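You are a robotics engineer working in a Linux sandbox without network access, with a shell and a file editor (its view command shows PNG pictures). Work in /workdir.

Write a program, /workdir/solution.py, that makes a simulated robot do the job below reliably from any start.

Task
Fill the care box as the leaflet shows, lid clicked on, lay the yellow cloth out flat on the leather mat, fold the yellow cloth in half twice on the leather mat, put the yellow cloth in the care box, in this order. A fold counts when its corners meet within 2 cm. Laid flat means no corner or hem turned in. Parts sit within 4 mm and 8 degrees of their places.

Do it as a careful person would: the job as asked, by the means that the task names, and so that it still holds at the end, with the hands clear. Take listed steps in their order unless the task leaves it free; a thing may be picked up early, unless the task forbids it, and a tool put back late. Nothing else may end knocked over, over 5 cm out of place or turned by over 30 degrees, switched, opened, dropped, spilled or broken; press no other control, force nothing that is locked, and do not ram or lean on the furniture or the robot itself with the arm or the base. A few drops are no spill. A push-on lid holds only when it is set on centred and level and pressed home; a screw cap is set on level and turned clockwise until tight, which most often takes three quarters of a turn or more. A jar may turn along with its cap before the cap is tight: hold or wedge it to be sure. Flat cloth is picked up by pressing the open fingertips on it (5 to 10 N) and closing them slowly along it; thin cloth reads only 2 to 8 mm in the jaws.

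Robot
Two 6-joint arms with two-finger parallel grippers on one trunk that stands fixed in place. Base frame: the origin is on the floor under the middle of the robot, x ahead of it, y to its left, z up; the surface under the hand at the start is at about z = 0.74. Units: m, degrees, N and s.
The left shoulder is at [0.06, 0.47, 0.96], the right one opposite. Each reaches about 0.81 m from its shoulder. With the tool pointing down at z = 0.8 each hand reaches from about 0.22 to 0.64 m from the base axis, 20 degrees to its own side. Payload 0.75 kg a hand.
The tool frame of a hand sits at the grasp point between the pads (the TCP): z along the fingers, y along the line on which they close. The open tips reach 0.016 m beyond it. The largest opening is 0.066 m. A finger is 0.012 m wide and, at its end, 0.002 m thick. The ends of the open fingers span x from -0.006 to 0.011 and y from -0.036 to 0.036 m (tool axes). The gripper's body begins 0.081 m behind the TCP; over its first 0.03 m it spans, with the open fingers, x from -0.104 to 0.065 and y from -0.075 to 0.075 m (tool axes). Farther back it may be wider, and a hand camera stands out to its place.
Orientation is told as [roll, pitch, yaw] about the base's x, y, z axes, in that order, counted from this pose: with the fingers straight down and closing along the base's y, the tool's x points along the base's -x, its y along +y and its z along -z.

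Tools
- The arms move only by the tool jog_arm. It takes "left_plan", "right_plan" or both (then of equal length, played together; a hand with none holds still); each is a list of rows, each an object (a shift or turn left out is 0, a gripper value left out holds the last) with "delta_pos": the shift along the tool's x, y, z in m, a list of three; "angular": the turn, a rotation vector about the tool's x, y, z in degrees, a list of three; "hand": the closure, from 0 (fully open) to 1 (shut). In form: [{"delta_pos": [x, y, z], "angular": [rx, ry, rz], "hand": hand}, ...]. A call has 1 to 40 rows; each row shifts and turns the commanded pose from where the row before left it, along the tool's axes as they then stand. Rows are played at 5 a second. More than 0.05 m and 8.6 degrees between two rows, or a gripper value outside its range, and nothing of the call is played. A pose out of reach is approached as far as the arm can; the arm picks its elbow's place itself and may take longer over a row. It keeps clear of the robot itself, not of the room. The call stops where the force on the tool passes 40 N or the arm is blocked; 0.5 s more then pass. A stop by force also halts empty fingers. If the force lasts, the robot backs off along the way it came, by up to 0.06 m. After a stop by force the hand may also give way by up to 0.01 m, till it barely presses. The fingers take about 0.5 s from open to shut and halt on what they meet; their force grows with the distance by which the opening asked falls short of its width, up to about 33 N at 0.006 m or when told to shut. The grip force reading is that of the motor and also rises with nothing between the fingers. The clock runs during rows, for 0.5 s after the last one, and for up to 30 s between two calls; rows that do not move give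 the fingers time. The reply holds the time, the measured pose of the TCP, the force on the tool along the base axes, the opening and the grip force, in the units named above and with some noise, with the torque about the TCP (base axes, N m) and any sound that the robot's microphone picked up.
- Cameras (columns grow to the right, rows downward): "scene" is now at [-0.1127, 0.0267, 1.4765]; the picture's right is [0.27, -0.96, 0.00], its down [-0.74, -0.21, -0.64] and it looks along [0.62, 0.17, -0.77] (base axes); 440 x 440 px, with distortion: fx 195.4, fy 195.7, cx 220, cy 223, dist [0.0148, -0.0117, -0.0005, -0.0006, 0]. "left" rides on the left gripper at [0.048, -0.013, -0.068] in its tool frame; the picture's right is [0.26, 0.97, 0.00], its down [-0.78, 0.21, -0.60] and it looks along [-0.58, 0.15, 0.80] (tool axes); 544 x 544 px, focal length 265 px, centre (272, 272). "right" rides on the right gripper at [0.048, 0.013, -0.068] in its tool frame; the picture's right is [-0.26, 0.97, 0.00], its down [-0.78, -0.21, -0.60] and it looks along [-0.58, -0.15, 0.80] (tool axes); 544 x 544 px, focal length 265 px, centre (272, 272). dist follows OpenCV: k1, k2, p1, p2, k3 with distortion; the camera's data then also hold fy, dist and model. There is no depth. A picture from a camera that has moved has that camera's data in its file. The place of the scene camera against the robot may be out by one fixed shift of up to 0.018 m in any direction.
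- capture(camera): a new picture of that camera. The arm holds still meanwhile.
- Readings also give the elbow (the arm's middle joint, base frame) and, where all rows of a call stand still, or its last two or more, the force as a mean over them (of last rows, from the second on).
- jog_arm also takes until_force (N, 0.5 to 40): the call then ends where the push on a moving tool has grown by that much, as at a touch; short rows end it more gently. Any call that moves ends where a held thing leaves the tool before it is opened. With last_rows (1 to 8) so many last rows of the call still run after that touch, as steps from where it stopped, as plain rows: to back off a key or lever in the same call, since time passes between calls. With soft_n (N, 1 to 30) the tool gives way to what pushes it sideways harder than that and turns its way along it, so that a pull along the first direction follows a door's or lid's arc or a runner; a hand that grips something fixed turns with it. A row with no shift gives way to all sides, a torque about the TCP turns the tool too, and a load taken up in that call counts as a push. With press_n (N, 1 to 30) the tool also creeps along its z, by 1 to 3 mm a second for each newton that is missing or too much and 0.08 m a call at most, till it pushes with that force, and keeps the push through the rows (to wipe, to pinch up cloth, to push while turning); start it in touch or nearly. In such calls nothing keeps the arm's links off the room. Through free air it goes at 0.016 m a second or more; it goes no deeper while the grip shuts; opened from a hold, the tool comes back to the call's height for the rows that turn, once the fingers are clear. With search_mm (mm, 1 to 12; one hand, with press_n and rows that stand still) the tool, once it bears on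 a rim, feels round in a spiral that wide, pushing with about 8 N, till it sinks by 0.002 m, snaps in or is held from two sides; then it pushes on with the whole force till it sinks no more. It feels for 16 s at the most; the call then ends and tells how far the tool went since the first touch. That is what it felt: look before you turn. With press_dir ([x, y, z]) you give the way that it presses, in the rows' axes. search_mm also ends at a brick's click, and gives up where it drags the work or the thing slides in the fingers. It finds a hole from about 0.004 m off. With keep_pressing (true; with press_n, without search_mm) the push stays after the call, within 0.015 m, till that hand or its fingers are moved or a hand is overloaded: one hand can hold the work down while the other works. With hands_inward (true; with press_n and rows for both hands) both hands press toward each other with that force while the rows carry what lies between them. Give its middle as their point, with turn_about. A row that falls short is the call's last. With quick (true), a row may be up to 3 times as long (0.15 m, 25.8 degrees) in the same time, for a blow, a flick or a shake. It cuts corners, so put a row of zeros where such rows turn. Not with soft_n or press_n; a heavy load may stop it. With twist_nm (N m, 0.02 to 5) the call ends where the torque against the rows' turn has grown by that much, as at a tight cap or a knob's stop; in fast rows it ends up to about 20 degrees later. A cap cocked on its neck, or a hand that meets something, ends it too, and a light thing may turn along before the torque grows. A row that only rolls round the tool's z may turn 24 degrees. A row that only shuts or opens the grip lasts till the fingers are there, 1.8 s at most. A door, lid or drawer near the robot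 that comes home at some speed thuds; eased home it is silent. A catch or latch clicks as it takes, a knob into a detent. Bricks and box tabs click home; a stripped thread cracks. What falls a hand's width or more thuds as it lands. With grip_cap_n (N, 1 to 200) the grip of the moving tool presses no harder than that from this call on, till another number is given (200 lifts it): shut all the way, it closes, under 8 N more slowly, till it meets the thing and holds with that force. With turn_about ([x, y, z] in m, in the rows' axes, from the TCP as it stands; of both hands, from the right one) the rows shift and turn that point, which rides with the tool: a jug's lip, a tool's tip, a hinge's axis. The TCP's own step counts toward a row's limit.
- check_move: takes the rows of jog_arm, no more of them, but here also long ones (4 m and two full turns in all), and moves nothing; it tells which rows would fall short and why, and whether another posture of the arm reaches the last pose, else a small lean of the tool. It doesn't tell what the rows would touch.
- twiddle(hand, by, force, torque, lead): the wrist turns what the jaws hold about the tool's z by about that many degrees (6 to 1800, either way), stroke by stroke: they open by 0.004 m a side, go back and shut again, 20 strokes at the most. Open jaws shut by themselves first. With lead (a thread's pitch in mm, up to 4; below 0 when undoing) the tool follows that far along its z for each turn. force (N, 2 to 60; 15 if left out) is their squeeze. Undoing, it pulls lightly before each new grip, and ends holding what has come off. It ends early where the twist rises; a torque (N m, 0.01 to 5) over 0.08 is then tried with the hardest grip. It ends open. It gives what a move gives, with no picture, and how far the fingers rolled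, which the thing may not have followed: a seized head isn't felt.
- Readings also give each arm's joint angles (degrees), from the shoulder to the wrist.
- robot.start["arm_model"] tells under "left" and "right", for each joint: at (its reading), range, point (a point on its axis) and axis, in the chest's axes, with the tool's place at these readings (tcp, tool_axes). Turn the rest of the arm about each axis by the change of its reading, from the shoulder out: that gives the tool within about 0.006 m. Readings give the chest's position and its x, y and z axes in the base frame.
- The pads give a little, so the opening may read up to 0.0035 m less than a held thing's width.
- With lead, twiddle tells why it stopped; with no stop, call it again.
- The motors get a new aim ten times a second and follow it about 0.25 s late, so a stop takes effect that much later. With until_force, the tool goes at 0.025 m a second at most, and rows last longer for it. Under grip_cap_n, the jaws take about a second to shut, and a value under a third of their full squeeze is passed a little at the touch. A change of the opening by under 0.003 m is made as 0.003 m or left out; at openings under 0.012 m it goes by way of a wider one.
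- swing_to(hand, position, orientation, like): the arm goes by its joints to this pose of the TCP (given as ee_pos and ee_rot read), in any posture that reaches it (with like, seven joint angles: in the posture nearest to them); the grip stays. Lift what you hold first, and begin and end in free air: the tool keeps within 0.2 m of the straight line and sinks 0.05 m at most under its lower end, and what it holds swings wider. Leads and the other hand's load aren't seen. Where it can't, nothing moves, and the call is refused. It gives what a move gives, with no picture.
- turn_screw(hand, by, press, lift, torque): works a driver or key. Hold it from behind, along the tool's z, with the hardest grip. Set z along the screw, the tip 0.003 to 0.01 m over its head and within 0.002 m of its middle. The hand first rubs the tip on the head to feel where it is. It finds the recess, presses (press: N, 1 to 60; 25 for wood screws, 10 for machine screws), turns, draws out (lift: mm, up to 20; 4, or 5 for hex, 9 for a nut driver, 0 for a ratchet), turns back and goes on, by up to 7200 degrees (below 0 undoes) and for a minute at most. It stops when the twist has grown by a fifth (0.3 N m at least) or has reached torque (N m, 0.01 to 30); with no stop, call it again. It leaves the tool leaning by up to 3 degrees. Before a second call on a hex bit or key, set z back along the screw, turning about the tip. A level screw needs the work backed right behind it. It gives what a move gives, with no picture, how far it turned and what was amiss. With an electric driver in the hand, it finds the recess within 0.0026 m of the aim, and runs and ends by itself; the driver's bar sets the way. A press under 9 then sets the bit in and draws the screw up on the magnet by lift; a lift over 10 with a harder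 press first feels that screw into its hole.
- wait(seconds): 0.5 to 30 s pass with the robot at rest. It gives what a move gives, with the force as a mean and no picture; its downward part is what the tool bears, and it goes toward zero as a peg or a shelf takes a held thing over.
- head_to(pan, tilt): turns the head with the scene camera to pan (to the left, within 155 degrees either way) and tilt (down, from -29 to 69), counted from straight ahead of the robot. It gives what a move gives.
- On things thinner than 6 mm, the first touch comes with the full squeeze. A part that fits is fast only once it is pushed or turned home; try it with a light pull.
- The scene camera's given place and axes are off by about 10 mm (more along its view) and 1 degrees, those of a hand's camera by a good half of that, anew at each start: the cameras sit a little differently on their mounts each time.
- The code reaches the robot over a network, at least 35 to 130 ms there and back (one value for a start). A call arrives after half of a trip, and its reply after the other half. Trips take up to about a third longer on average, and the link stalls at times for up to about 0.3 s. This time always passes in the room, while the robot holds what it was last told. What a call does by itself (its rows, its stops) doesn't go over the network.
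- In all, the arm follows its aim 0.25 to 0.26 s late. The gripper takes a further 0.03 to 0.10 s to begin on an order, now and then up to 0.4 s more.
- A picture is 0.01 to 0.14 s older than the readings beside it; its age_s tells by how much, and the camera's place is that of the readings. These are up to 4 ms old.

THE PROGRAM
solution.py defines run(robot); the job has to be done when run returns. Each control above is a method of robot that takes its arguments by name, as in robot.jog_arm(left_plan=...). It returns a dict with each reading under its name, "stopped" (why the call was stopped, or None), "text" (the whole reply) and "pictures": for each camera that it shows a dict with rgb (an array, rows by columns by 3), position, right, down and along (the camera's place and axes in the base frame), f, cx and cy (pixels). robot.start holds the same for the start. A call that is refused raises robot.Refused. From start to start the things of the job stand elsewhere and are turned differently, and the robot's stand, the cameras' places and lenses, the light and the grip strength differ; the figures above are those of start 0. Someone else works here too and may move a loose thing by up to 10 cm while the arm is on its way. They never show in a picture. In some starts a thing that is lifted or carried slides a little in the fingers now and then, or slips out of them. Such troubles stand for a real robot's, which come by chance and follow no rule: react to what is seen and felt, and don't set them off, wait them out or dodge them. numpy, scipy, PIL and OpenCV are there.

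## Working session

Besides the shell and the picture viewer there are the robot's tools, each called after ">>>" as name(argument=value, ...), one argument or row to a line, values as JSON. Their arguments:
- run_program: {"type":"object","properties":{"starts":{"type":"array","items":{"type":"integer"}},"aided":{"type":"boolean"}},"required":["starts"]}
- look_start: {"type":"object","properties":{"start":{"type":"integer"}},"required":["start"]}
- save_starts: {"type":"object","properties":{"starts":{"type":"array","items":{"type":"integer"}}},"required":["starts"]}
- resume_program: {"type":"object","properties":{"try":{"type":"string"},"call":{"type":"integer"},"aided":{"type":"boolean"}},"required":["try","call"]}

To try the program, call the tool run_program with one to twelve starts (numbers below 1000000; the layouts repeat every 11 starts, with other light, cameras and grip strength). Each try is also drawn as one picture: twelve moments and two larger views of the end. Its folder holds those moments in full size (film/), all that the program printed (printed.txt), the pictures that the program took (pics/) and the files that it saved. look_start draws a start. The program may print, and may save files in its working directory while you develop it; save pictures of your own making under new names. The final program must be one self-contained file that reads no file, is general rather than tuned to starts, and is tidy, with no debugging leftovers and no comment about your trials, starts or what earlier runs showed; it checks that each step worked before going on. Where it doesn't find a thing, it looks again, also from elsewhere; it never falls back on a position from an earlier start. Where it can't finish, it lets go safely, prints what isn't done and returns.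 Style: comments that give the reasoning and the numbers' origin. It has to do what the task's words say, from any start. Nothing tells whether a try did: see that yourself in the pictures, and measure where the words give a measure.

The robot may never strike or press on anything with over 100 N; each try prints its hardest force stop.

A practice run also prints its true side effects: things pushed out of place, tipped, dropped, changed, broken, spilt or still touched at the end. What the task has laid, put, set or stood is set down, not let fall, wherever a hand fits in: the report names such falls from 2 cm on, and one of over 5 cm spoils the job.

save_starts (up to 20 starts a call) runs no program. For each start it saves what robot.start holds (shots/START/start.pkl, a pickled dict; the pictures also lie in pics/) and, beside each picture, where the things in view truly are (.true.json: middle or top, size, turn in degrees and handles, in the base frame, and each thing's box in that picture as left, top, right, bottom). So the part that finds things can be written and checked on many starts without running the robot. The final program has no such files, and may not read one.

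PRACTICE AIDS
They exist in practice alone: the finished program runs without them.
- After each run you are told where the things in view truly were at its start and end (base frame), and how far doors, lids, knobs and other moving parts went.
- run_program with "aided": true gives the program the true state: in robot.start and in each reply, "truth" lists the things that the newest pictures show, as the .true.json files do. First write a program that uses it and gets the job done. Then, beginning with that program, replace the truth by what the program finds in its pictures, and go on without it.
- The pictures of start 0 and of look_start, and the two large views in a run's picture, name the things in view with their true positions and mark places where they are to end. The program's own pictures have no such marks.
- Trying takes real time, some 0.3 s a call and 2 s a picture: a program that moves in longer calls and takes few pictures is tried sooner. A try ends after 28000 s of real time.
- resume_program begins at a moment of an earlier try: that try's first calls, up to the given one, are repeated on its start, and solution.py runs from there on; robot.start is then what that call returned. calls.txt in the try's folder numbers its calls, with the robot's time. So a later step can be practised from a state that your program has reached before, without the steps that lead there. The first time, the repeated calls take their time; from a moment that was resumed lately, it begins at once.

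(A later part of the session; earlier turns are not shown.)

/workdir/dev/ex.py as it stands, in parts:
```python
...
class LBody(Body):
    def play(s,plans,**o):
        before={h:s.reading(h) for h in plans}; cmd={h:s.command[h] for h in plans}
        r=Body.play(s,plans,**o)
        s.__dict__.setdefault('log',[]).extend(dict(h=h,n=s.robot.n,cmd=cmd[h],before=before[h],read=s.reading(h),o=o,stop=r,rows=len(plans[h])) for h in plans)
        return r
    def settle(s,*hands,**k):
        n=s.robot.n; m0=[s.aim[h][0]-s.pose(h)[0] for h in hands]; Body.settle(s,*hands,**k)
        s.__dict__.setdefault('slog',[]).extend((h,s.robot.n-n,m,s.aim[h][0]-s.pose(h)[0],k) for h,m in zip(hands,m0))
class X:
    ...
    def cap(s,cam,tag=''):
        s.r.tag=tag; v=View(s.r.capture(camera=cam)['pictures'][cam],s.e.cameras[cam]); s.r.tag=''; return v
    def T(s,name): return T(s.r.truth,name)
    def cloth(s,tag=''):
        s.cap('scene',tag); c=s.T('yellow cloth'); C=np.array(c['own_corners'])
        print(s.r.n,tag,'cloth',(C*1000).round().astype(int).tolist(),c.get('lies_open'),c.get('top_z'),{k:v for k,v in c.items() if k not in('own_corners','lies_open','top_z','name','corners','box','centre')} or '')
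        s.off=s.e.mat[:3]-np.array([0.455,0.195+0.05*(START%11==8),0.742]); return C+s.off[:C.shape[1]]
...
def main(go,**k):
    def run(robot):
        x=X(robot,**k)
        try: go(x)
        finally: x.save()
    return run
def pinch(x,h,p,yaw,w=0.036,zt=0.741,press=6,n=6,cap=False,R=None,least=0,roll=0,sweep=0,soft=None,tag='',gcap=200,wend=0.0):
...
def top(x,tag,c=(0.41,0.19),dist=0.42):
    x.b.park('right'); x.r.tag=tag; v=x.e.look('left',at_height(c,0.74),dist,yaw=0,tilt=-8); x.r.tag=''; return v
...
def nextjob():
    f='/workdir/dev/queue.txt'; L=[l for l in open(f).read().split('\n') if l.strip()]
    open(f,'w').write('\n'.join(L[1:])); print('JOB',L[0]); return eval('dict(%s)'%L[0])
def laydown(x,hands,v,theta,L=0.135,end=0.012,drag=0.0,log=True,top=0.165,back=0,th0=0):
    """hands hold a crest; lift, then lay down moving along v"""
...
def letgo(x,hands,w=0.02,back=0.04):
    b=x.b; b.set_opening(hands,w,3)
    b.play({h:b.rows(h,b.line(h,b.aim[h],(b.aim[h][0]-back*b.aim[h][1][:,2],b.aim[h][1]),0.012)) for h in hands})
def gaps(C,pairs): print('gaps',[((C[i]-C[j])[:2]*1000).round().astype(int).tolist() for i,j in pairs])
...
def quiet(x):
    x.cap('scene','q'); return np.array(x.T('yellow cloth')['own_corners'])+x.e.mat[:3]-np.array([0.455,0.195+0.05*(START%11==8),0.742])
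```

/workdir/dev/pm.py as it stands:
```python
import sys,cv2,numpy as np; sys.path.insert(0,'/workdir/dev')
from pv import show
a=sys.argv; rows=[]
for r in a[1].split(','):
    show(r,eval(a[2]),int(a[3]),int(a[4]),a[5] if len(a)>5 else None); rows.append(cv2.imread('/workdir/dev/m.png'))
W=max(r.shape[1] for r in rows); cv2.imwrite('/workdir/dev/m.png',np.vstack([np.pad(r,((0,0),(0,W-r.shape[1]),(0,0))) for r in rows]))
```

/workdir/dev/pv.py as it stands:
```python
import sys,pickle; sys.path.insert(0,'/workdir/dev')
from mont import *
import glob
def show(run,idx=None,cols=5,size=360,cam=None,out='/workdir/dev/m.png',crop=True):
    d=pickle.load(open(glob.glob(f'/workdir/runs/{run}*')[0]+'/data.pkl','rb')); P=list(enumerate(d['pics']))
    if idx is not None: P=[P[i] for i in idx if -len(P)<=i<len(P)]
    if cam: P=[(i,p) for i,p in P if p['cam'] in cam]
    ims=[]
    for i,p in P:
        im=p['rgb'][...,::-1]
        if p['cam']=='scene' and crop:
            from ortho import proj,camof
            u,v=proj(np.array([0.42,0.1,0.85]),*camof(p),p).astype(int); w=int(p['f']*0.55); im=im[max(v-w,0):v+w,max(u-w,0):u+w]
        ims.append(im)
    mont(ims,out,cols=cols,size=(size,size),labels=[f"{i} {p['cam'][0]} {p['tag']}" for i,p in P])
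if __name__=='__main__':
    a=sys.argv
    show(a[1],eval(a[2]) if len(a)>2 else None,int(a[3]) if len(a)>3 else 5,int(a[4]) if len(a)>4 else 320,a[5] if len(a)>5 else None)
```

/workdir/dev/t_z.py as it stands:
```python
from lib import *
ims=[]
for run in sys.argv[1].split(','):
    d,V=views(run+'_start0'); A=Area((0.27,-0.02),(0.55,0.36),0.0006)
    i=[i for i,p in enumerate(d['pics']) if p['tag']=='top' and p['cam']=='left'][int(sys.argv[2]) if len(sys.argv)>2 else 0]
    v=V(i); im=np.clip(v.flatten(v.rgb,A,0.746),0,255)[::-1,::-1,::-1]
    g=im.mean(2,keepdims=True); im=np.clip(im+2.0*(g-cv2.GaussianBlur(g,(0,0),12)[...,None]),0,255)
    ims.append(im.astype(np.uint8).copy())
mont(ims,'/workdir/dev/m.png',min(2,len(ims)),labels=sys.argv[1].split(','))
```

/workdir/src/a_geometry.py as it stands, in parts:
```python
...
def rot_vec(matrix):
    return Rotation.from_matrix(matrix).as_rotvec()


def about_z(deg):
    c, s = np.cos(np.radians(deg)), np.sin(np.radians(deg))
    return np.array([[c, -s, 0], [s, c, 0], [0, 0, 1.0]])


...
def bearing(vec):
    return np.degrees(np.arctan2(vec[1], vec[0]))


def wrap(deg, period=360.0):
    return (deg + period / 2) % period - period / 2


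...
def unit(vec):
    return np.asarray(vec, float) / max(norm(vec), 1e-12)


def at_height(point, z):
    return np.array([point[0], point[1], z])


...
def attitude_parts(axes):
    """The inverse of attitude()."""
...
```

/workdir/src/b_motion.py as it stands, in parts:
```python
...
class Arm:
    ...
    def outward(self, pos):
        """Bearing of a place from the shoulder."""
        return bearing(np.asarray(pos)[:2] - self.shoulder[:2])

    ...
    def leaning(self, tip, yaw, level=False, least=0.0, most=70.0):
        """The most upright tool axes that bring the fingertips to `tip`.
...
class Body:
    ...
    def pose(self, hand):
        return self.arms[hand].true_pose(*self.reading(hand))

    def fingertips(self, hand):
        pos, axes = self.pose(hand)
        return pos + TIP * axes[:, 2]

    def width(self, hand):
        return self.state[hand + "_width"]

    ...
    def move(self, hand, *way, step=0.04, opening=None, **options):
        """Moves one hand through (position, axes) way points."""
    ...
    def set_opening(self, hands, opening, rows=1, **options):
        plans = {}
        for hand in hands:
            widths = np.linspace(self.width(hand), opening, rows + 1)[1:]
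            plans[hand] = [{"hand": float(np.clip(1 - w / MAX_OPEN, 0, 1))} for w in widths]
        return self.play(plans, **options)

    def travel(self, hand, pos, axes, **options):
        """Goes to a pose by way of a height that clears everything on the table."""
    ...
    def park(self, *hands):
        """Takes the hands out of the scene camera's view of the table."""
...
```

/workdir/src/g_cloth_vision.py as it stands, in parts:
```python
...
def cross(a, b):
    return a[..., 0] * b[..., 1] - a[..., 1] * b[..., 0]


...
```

View /workdir/dev/m.png

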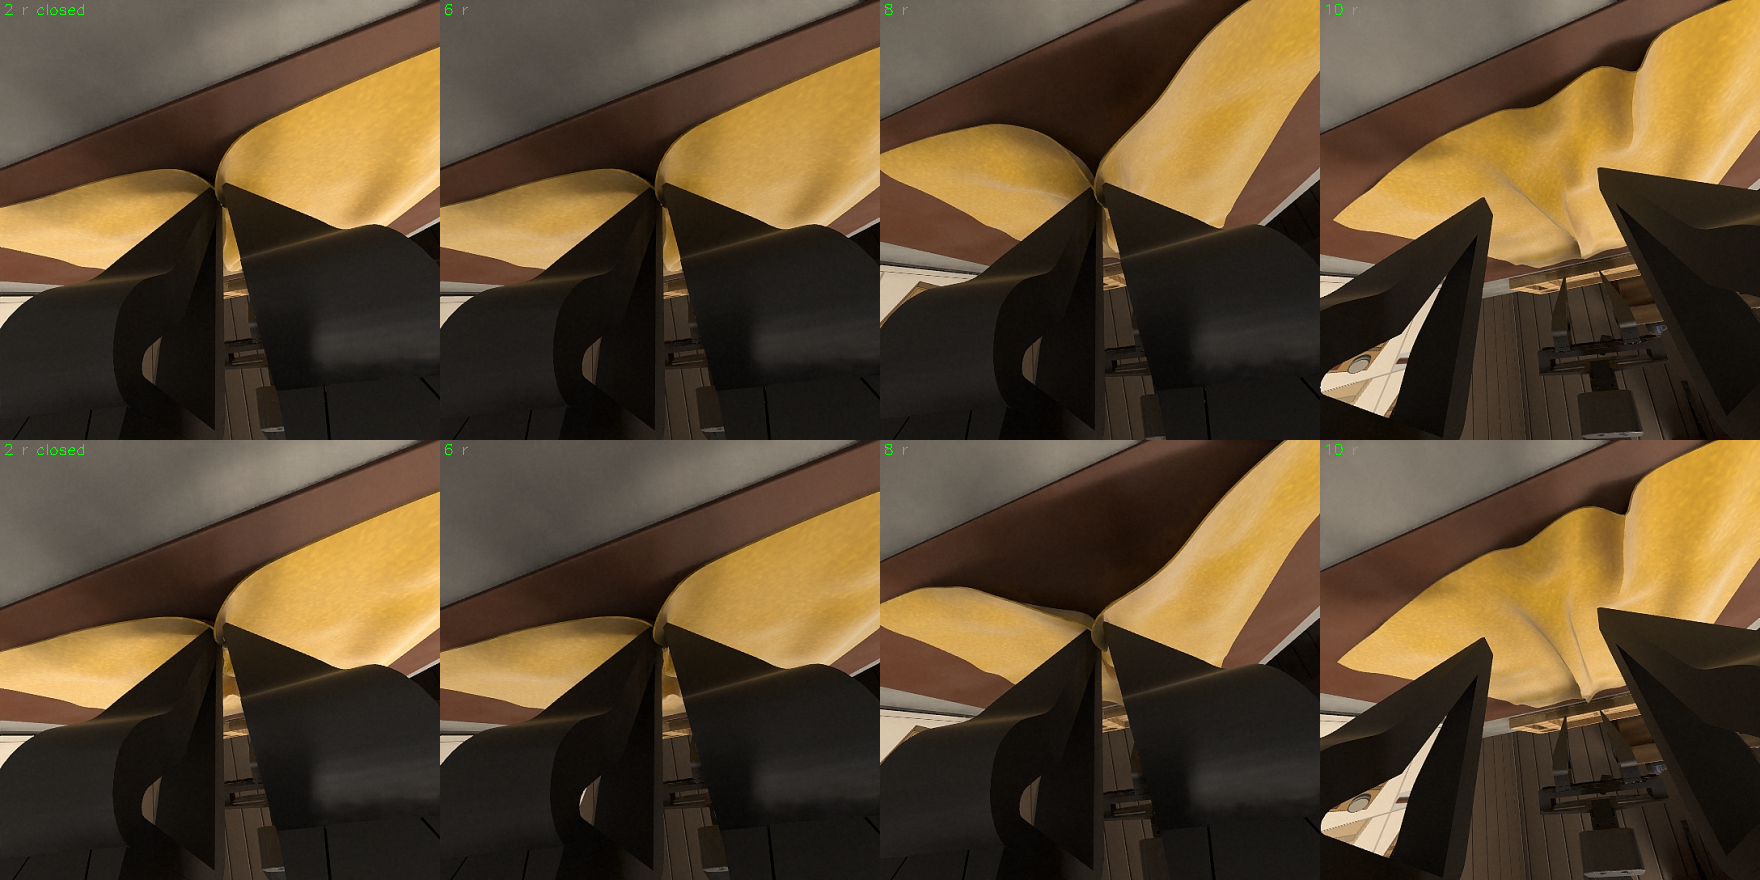

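```bash
cd /workdir; cat > solution.py <<'EOF'
import sys; sys.path.insert(0,'/workdir/dev')
from ex import *
def go(x):
    J=nextjob(); b,e=x.b,x.e; C=quiet(x)
    L,Rr=(C[0]+C[3])/2,(C[1]+C[2])/2; u=unit(at_height(L-Rr,0)); yaw=bearing(u); v=np.cross(UP,u); inn=J.get('inn',0.02); w=J.get('w',0.05); g=J.get('g',200)
    ok=[pinch(x,'left',L-inn*u,yaw-180,w=w,press=7,zt=0.743,gcap=g),pinch(x,'right',Rr+(inn-0.003)*u+0.003*v,yaw,w=w,press=7,zt=0.743,least=J.get('least',24),gcap=g)]
    D=quiet(x); print('intake',((D-C)@v*1000).round())
    if not all(ok): return
    laydown(x,HANDS,v,45,end=0.016,back=0.05,th0=20)
    letgo(x,HANDS); b.set_opening(HANDS,0.066); top(x,'top',c=(0.45,0.17)); b.park(); C=x.cloth('fold'); gaps(C,[(0,3),(1,2)])
run=main(go)
EOF
cat > dev/queue.txt <<'EOF'
inn=0.007,w=0.05
inn=0.007,w=0.044,g=5
EOF
```

```text
(no output)
```

>>> resume_program(
  try="025_start0",
  call=190,
  aided=true,
)

```text
start 0: the program ran to its end; ended at 301 s after 29 calls; force stops 0; side effects: none; picture: runs/039_start0/film.png
truly, at the start (base frame, m): care box middle [0.435, 0.39, 0.753], turned -28.0 degrees; polish tin middle [0.567, -0.036, 0.759], turned -91.0 degrees; polish brush middle [0.638, -0.175, 0.757], turned 77.0 degrees; polish tin lid middle [0.513, -0.116, 0.745], turned -83.0 degrees; yellow cloth middle [0.389, -0.132, 0.758], its own corners [[0.358, -0.022, 0.741], [0.364, -0.124, 0.741], [0.49, -0.228, 0.741], [0.319, -0.151, 0.741]], 24% lying open; leather mat top [0.455, 0.195, 0.742], turned -90.0 degrees; care box top [0.418, 0.357, 0.747], turned -28.0 degrees; long candle arm middle [0.31, -0.595, 0.769], turned -90.0 degrees; candlestick foot middle [0.49, -0.595, 0.819], turned -90.0 degrees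; drip pan middle [0.41, -0.355, 0.745], turned -90.0 degrees; drip pan middle [0.315, -0.355, 0.745], turned -90.0 degrees
truly, at the end (base frame, m): care box middle [0.452, 0.504, 0.751], turned -89.0 degrees; polish tin middle [0.567, -0.036, 0.759], turned -91.0 degrees; polish brush middle [0.638, -0.175, 0.757], turned 77.0 degrees; polish tin lid middle [0.513, -0.116, 0.745], turned -83.0 degrees; yellow cloth middle [0.418, 0.174, 0.744], its own corners [[0.498, 0.327, 0.743], [0.487, 0.032, 0.743], [0.463, 0.019, 0.743], [0.488, 0.309, 0.743]], 53% lying open; leather mat top [0.455, 0.195, 0.742], turned -90.0 degrees; care box top [0.415, 0.504, 0.745], turned -89.0 degrees; drip pan middle [0.315, -0.355, 0.745], turned -90.0 degrees; flat offcut middle [0.265, 0.752, 0.888], turned -173.0 degrees; drip pan middle [0.41, -0.355, 0.745], turned -90.0 degrees; long candle arm middle [0.31, -0.595, 0.769], turned -90.0 degrees; drip pan middle [0.315, -0.26, 0.745], turned -90.0 degrees; drip pan middle [0.41, -0.26, 0.745], turned -90.0 degrees; drip pan middle [0.5, -0.307, 0.745], turned -90.0 degrees; candlestick foot middle [0.49, -0.595, 0.819], turned -90.0 degrees; short candle arm middle [0.585, -0.32, 0.767], turned -90.0 degrees
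JOB inn=0.007,w=0.05
STOP 8 stopped in row 5 (left hand): the held thing left the tool; the commanded pose is now the measured one
9  l tilt 0 roll -0.1>-1.1 [0 0 1] F 10.8 W 0.0018 12.1
15  r tilt 24 roll 0.2>0.1 [2 2 0] F 7.6 W 0.0018 33.2
intake [  8.  20. -28. -20.]
18 up cloth [[437, 332, 770], [434, 38, 755], [430, 21, 775], [436, 312, 768]] 0.12 0.914 
lag [[-1.0, 1.0, 2.0], [-2.0, 4.0, 7.0]] [0.0018, 0.0018]
20 down cloth [[497, 328, 743], [486, 32, 743], [463, 18, 743], [487, 309, 743]] 0.53 0.768 
29 fold cloth [[498, 327, 743], [487, 32, 743], [463, 19, 743], [488, 309, 743]] 0.53 0.757 
gaps [[10, 18], [24, 13]]
```

>>> resume_program(
  try="025_start0",
  call=190,
  aided=true,
)

```text
start 0: the program ran to its end; ended at 300 s after 30 calls; force stops 0; side effects: none; picture: runs/040_start0/film.png
truly, at the start (base frame, m): care box middle [0.435, 0.39, 0.753], turned -28.0 degrees; polish tin middle [0.567, -0.036, 0.759], turned -91.0 degrees; polish brush middle [0.638, -0.175, 0.757], turned 77.0 degrees; polish tin lid middle [0.513, -0.116, 0.745], turned -83.0 degrees; yellow cloth middle [0.389, -0.132, 0.758], its own corners [[0.358, -0.022, 0.741], [0.364, -0.124, 0.741], [0.49, -0.228, 0.741], [0.319, -0.151, 0.741]], 24% lying open; leather mat top [0.455, 0.195, 0.742], turned -90.0 degrees; care box top [0.418, 0.357, 0.747], turned -28.0 degrees; long candle arm middle [0.31, -0.595, 0.769], turned -90.0 degrees; candlestick foot middle [0.49, -0.595, 0.819], turned -90.0 degrees; drip pan middle [0.41, -0.355, 0.745], turned -90.0 degrees; drip pan middle [0.315, -0.355, 0.745], turned -90.0 degrees
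truly, at the end (base frame, m): care box middle [0.452, 0.504, 0.751], turned -89.0 degrees; polish tin middle [0.567, -0.036, 0.759], turned -91.0 degrees; polish brush middle [0.638, -0.175, 0.757], turned 77.0 degrees; polish tin lid middle [0.513, -0.116, 0.745], turned -83.0 degrees; yellow cloth middle [0.416, 0.174, 0.744], its own corners [[0.493, 0.322, 0.743], [0.479, 0.028, 0.744], [0.48, 0.024, 0.743], [0.485, 0.316, 0.743]], 50% lying open; leather mat top [0.455, 0.195, 0.742], turned -90.0 degrees; care box top [0.415, 0.504, 0.745], turned -89.0 degrees; drip pan middle [0.315, -0.355, 0.745], turned -90.0 degrees; flat offcut middle [0.265, 0.752, 0.888], turned -173.0 degrees; drip pan middle [0.41, -0.355, 0.745], turned -90.0 degrees; long candle arm middle [0.31, -0.595, 0.769], turned -90.0 degrees; drip pan middle [0.315, -0.26, 0.745], turned -90.0 degrees; drip pan middle [0.41, -0.26, 0.745], turned -90.0 degrees; drip pan middle [0.5, -0.307, 0.745], turned -90.0 degrees; candlestick foot middle [0.49, -0.595, 0.819], turned -90.0 degrees; short candle arm middle [0.585, -0.32, 0.767], turned -90.0 degrees
JOB inn=0.007,w=0.044,g=5
8  l tilt 0 roll -0.1>-0.3 [1 0 1] F 12.3 W 0.0035 2.7
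16  r tilt 24 roll 0.3>0.6 [2 4 0] F 8.8 W 0.002 6.7
intake [ 12.  16. -16. -17.]
19 up cloth [[440, 326, 767], [441, 34, 761], [436, 28, 759], [437, 317, 767]] 0.11 0.913 
lag [[0.0, 0.0, 3.0], [0.0, 4.0, 7.0]] [0.002, 0.002]
21 down cloth [[492, 322, 743], [478, 28, 744], [480, 24, 743], [484, 316, 743]] 0.49 0.767 
30 fold cloth [[493, 322, 743], [479, 28, 744], [480, 24, 743], [485, 316, 743]] 0.5 0.757 
gaps [[8, 6], [-1, 4]]
```

```bash
cd /workdir/dev; python3 t_z.py 039,040
```

```text
(no output)
```

View /workdir/dev/m.png

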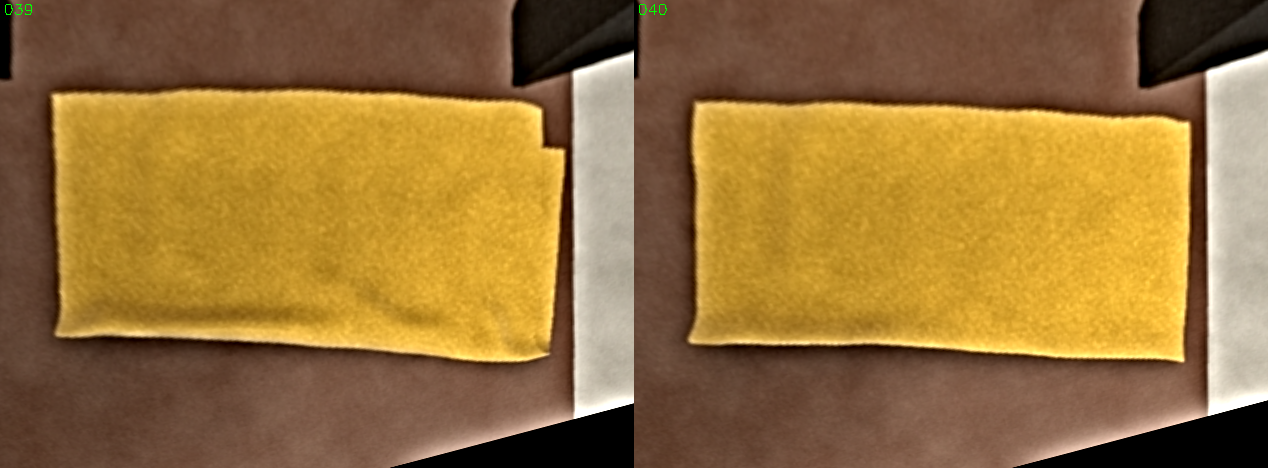

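```bash
cd /workdir; cat >> dev/ex.py <<'EOF'
def edgegrip(x,h,p,d,w=0.044,gap=0.004,pin=0.0,press=8,zt=0.743,roll=1.5,gcap=5,n=6,flip=False,lean=0,cap=True,tag=''):
    """outer finger on the mat `gap` outside edge point p, inner finger on the cloth; d points inward"""
    b=x.b; A=b.arms[h]; d=unit(at_height(d,0)); out=A.outward(p); yaw=out+wrap(bearing(d)+90-out,180)+180*flip
    c=at_height(p,zt)+(w/2-gap)*d; A.REACH=0.575; R=A.leaning(c,yaw,True,lean); del A.REACH
    R=rot(np.radians(-roll)*np.cross(UP,d))@R; cx=0.004-0.0045*np.clip(R[2,0]/0.15,-1,1); pos=c-TIP*R[:,2]-cx*R[:,0]
    b.travel(h,pos+0.03*UP,R,opening=w); b.move(h,(pos+0.012*UP,R),step=0.02); b.settle(h,within=0.001,tries=3); b.move(h,(pos+0.001*UP,R),step=0.01)
    o=dict(press_n=press,press_dir=(R.T@-UP).tolist()); b.play({h:[{}]*5},**o); t0=b.fingertips(h)+cx*R[:,0]
    if cap: x.cap(h,'pressed')
    w0=b.width(h); rows=[{'hand':float(1-w0*(1-k/n)/MAX_OPEN),'delta_pos':(R.T@d*pin*w/2/n).tolist()} for k in range(1,n+1)]; o['grip_cap_n']=gcap
    if b.play({h:rows+[{}]},**o): b.play({h:[{'hand':1.0},{}]},**o)
    print(x.r.n,tag,h[0],'tilt %.0f'%attitude_parts(R)[1],(1000*(t0-c)).round(),'moved',(1000*(b.fingertips(h)+cx*R[:,0]-t0)@d).round(),'W',b.width(h),b.state[h+'_finger_force'])
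    if cap: x.cap(h,'closed')
    return 0.0007<b.width(h)<0.015
def carry(x,h,p1,R1,height,n=10,step=0.015):
    b=x.b; p0,R0=b.fingertips(h),b.pose(h)[1]; way=[]; rv=rot_vec(R1@R0.T)
    for t in np.linspace(0,1,n+1)[1:]:
        R=rot(rv*t)@R0; p=p0+(p1-p0)*(1-np.cos(np.pi*t))/2+height*np.sin(np.pi*t)*UP; way.append((p-TIP*R[:,2],R))
    return way
EOF
cat > solution.py <<'EOF'
import sys; sys.path.insert(0,'/workdir/dev')
from ex import *
def go(x):
    J=nextjob(); b,e=x.b,x.e; C=quiet(x); h='left'
    L,Rr=(C[0]+C[3])/2,(C[1]+C[2])/2; u=unit(at_height(L-Rr,0)); v=np.cross(UP,u)
    if J['t']=='mid': p=Rr+J.get('a',0.07)*v; d=u
    else: p=Rr; d=unit(u+v)
    if not edgegrip(x,h,p,d,w=J.get('w',0.044),pin=J.get('pin',0),gap=J.get('gap',0.004),flip=J.get('flip',False)): return
    D=x.cloth('pinched'); R0=b.pose(h)[1]; n=np.cross(UP,u)
    d1=d-2*(d@u)*u; R1=rot(np.radians(45)*np.cross(UP,-d1))@about_z(wrap(bearing(-d1)-bearing(d)))@R0
    p1=at_height(p+(L-Rr)+0.02*d1,0.757); way=carry(x,h,p1,R1,J.get('H',0.08))
    b.move(h,*way[:5],step=0.015); x.cloth('mid'); x.cap(h); b.move(h,*way[5:],step=0.015); x.cloth('end'); x.cap(h)
    letgo(x,[h],0.03); b.set_opening([h],0.066); top(x,'top',c=(0.45,0.22),dist=0.3); b.park(); C=x.cloth('fold'); gaps(C,[(0,3),(1,2),(0,1)])
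run=main(go)
EOF
cat > dev/queue.txt <<'EOF'
t='mid'
t='mid',a=0.04,pin=0.7,w=0.04,H=0.05
EOF
```

```text
(no output)
```

>>> resume_program(
  try="040_start0",
  call=220,
  aided=true,
)

```text
start 0: the program ran to its end; ended at 332 s after 26 calls; force stops 0; side effects: none; picture: runs/041_start0/film.png
truly, at the start (base frame, m): care box middle [0.435, 0.39, 0.753], turned -28.0 degrees; polish tin middle [0.567, -0.036, 0.759], turned -91.0 degrees; polish brush middle [0.638, -0.175, 0.757], turned 77.0 degrees; polish tin lid middle [0.513, -0.116, 0.745], turned -83.0 degrees; yellow cloth middle [0.389, -0.132, 0.758], its own corners [[0.358, -0.022, 0.741], [0.364, -0.124, 0.741], [0.49, -0.228, 0.741], [0.319, -0.151, 0.741]], 24% lying open; leather mat top [0.455, 0.195, 0.742], turned -90.0 degrees; care box top [0.418, 0.357, 0.747], turned -28.0 degrees; long candle arm middle [0.31, -0.595, 0.769], turned -90.0 degrees; candlestick foot middle [0.49, -0.595, 0.819], turned -90.0 degrees; drip pan middle [0.41, -0.355, 0.745], turned -90.0 degrees; drip pan middle [0.315, -0.355, 0.745], turned -90.0 degrees
truly, at the end (base frame, m): care box middle [0.452, 0.504, 0.751], turned -89.0 degrees; polish tin middle [0.567, -0.036, 0.759], turned -91.0 degrees; polish brush middle [0.638, -0.175, 0.757], turned 77.0 degrees; polish tin lid middle [0.513, -0.116, 0.745], turned -83.0 degrees; yellow cloth middle [0.416, 0.248, 0.746], its own corners [[0.493, 0.308, 0.743], [0.479, 0.33, 0.743], [0.481, 0.326, 0.744], [0.485, 0.302, 0.743]], 28% lying open; leather mat top [0.455, 0.195, 0.742], turned -90.0 degrees; care box top [0.415, 0.504, 0.745], turned -89.0 degrees; drip pan middle [0.315, -0.355, 0.745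], turned -90.0 degrees; flat offcut middle [0.265, 0.752, 0.888], turned -173.0 degrees; drip pan middle [0.41, -0.355, 0.745], turned -90.0 degrees; long candle arm middle [0.31, -0.595, 0.769], turned -90.0 degrees; drip pan middle [0.315, -0.26, 0.745], turned -90.0 degrees; drip pan middle [0.41, -0.26, 0.745], turned -90.0 degrees; drip pan middle [0.5, -0.307, 0.745], turned -90.0 degrees; candlestick foot middle [0.49, -0.595, 0.819], turned -90.0 degrees; short candle arm middle [0.585, -0.32, 0.767], turned -90.0 degrees
JOB t='mid'
10  l tilt 2 [ 2. -3. -0.] moved 2.0 W 0.0115 3.7
12 pinched cloth [[493, 308, 743], [474, 18, 757], [475, 15, 755], [485, 302, 743]] 0.48 0.768 
14 mid cloth [[493, 308, 743], [473, 147, 825], [474, 145, 820], [485, 302, 743]] 0.32 0.841 
17 end cloth [[493, 308, 743], [474, 281, 766], [473, 274, 761], [485, 302, 743]] 0.25 0.78 
26 fold cloth [[493, 308, 743], [479, 330, 743], [481, 326, 744], [485, 302, 743]] 0.28 0.757 
gaps [[8, 6], [-2, 4], [14, -22]]
```

>>> resume_program(
  try="040_start0",
  call=220,
  aided=true,
)

```text
start 0: the program ran to its end; ended at 330 s after 26 calls; force stops 0; side effects: none; picture: runs/042_start0/film.png
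truly, at the start (base frame, m): care box middle [0.435, 0.39, 0.753], turned -28.0 degrees; polish tin middle [0.567, -0.036, 0.759], turned -91.0 degrees; polish brush middle [0.638, -0.175, 0.757], turned 77.0 degrees; polish tin lid middle [0.513, -0.116, 0.745], turned -83.0 degrees; yellow cloth middle [0.389, -0.132, 0.758], its own corners [[0.358, -0.022, 0.741], [0.364, -0.124, 0.741], [0.49, -0.228, 0.741], [0.319, -0.151, 0.741]], 24% lying open; leather mat top [0.455, 0.195, 0.742], turned -90.0 degrees; care box top [0.418, 0.357, 0.747], turned -28.0 degrees; long candle arm middle [0.31, -0.595, 0.769], turned -90.0 degrees; candlestick foot middle [0.49, -0.595, 0.819], turned -90.0 degrees; drip pan middle [0.41, -0.355, 0.745], turned -90.0 degrees; drip pan middle [0.315, -0.355, 0.745], turned -90.0 degrees
truly, at the end (base frame, m): care box middle [0.452, 0.504, 0.751], turned -89.0 degrees; polish tin middle [0.567, -0.036, 0.759], turned -91.0 degrees; polish brush middle [0.638, -0.175, 0.757], turned 77.0 degrees; polish tin lid middle [0.513, -0.116, 0.745], turned -83.0 degrees; yellow cloth middle [0.425, 0.26, 0.748], its own corners [[0.496, 0.326, 0.743], [0.473, 0.351, 0.752], [0.477, 0.341, 0.753], [0.485, 0.324, 0.743]], 24% lying open; leather mat top [0.455, 0.195, 0.742], turned -90.0 degrees; care box top [0.415, 0.504, 0.745], turned -89.0 degrees; drip pan middle [0.315, -0.355, 0.745], turned -90.0 degrees; flat offcut middle [0.265, 0.752, 0.888], turned -173.0 degrees; drip pan middle [0.41, -0.355, 0.745], turned -90.0 degrees; long candle arm middle [0.31, -0.595, 0.769], turned -90.0 degrees; drip pan middle [0.315, -0.26, 0.745], turned -90.0 degrees; drip pan middle [0.41, -0.26, 0.745], turned -90.0 degrees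; drip pan middle [0.5, -0.307, 0.745], turned -90.0 degrees; candlestick foot middle [0.49, -0.595, 0.819], turned -90.0 degrees; short candle arm middle [0.585, -0.32, 0.767], turned -90.0 degrees
JOB t='mid',a=0.04,pin=0.7,w=0.04,H=0.05
10  l tilt 2 [ 2. -3.  0.] moved 10.0 W 0.0083 3.4
12 pinched cloth [[495, 313, 743], [467, 30, 763], [473, 28, 744], [487, 308, 743]] 0.47 0.768 
14 mid cloth [[499, 310, 743], [471, 175, 814], [479, 173, 809], [487, 309, 743]] 0.33 0.814 
17 end cloth [[499, 314, 743], [473, 309, 773], [480, 307, 769], [487, 312, 743]] 0.23 0.775 
26 fold cloth [[496, 326, 743], [473, 351, 752], [477, 341, 753], [485, 324, 743]] 0.24 0.774 
gaps [[11, 2], [-4, 10], [23, -25]]
```

```bash
cd /workdir; python3 dev/pm.py 041,042 '[1,2,4,5,7,8]' 6 320
```

```text
(no output)
```

View /workdir/dev/m.png

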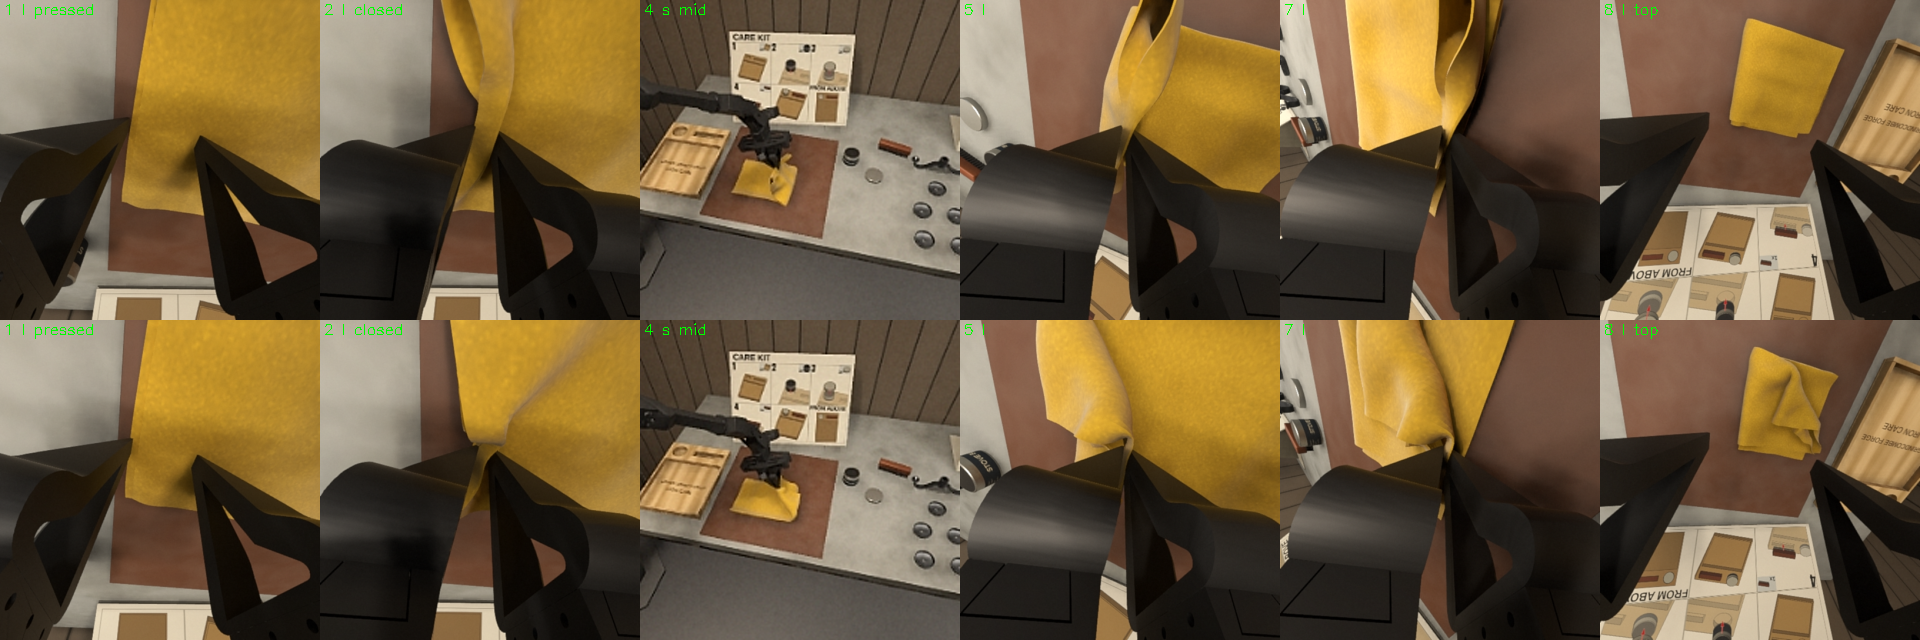

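```bash
cd /workdir; ls; ls src dev; wc -l src/*.py dev/*.py; cat solution.py
```

```text
dev
pics
runs
shots
solution.py
src
start0
dev:
__pycache__
base.py
boxgeo.py
cal
cal_edges.pkl
ex.py
fing.py
fit1.py
fit2.py
fit3.py
ik2.py
kin.py
lib.py
m.png
m2.png
m3.png
mont.py
ortho.py
ov.py
pm.py
pv.py
queue.txt
sag.py
t_c.py
t_cal.py
t_cal2.py
t_cal3.py
t_f.py
t_k.py
t_l.py
t_o.py
t_s.py
t_x.py
t_z.py

src:
a_geometry.py
b_motion.py
c_vision.py
d_things.py
e_survey.py
f_eyes.py
g_cloth_vision.py
   82 src/a_geometry.py
  247 src/b_motion.py
  228 src/c_vision.py
   87 src/d_things.py
  113 src/e_survey.py
   98 src/f_eyes.py
   70 src/g_cloth_vision.py
   63 dev/base.py
   13 dev/boxgeo.py
  173 dev/ex.py
   46 dev/fing.py
   73 dev/fit1.py
   46 dev/fit2.py
   19 dev/fit3.py
   14 dev/ik2.py
  120 dev/kin.py
   23 dev/lib.py
   12 dev/mont.py
   14 dev/ortho.py
   16 dev/ov.py
    6 dev/pm.py
   18 dev/pv.py
   19 dev/sag.py
   13 dev/t_c.py
   23 dev/t_cal.py
   33 dev/t_cal2.py
   38 dev/t_cal3.py
    9 dev/t_f.py
    7 dev/t_k.py
    5 dev/t_l.py
   10 dev/t_o.py
   19 dev/t_s.py
   10 dev/t_x.py
    9 dev/t_z.py
 1776 total
import sys; sys.path.insert(0,'/workdir/dev')
from ex import *
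def go(x):
    J=nextjob(); b,e=x.b,x.e; C=quiet(x); h='left'
    L,Rr=(C[0]+C[3])/2,(C[1]+C[2])/2; u=unit(at_height(L-Rr,0)); v=np.cross(UP,u)
    if J['t']=='mid': p=Rr+J.get('a',0.07)*v; d=u
    else: p=Rr; d=unit(u+v)
    if not edgegrip(x,h,p,d,w=J.get('w',0.044),pin=J.get('pin',0),gap=J.get('gap',0.004),flip=J.get('flip',False)): return
    D=x.cloth('pinched'); R0=b.pose(h)[1]; n=np.cross(UP,u)
    d1=d-2*(d@u)*u; R1=rot(np.radians(45)*np.cross(UP,-d1))@about_z(wrap(bearing(-d1)-bearing(d)))@R0
    p1=at_height(p+(L-Rr)+0.02*d1,0.757); way=carry(x,h,p1,R1,J.get('H',0.08))
    b.move(h,*way[:5],step=0.015); x.cloth('mid'); x.cap(h); b.move(h,*way[5:],step=0.015); x.cloth('end'); x.cap(h)
    letgo(x,[h],0.03); b.set_opening([h],0.066); top(x,'top',c=(0.45,0.22),dist=0.3); b.park(); C=x.cloth('fold'); gaps(C,[(0,3),(1,2),(0,1)])
run=main(go)
```

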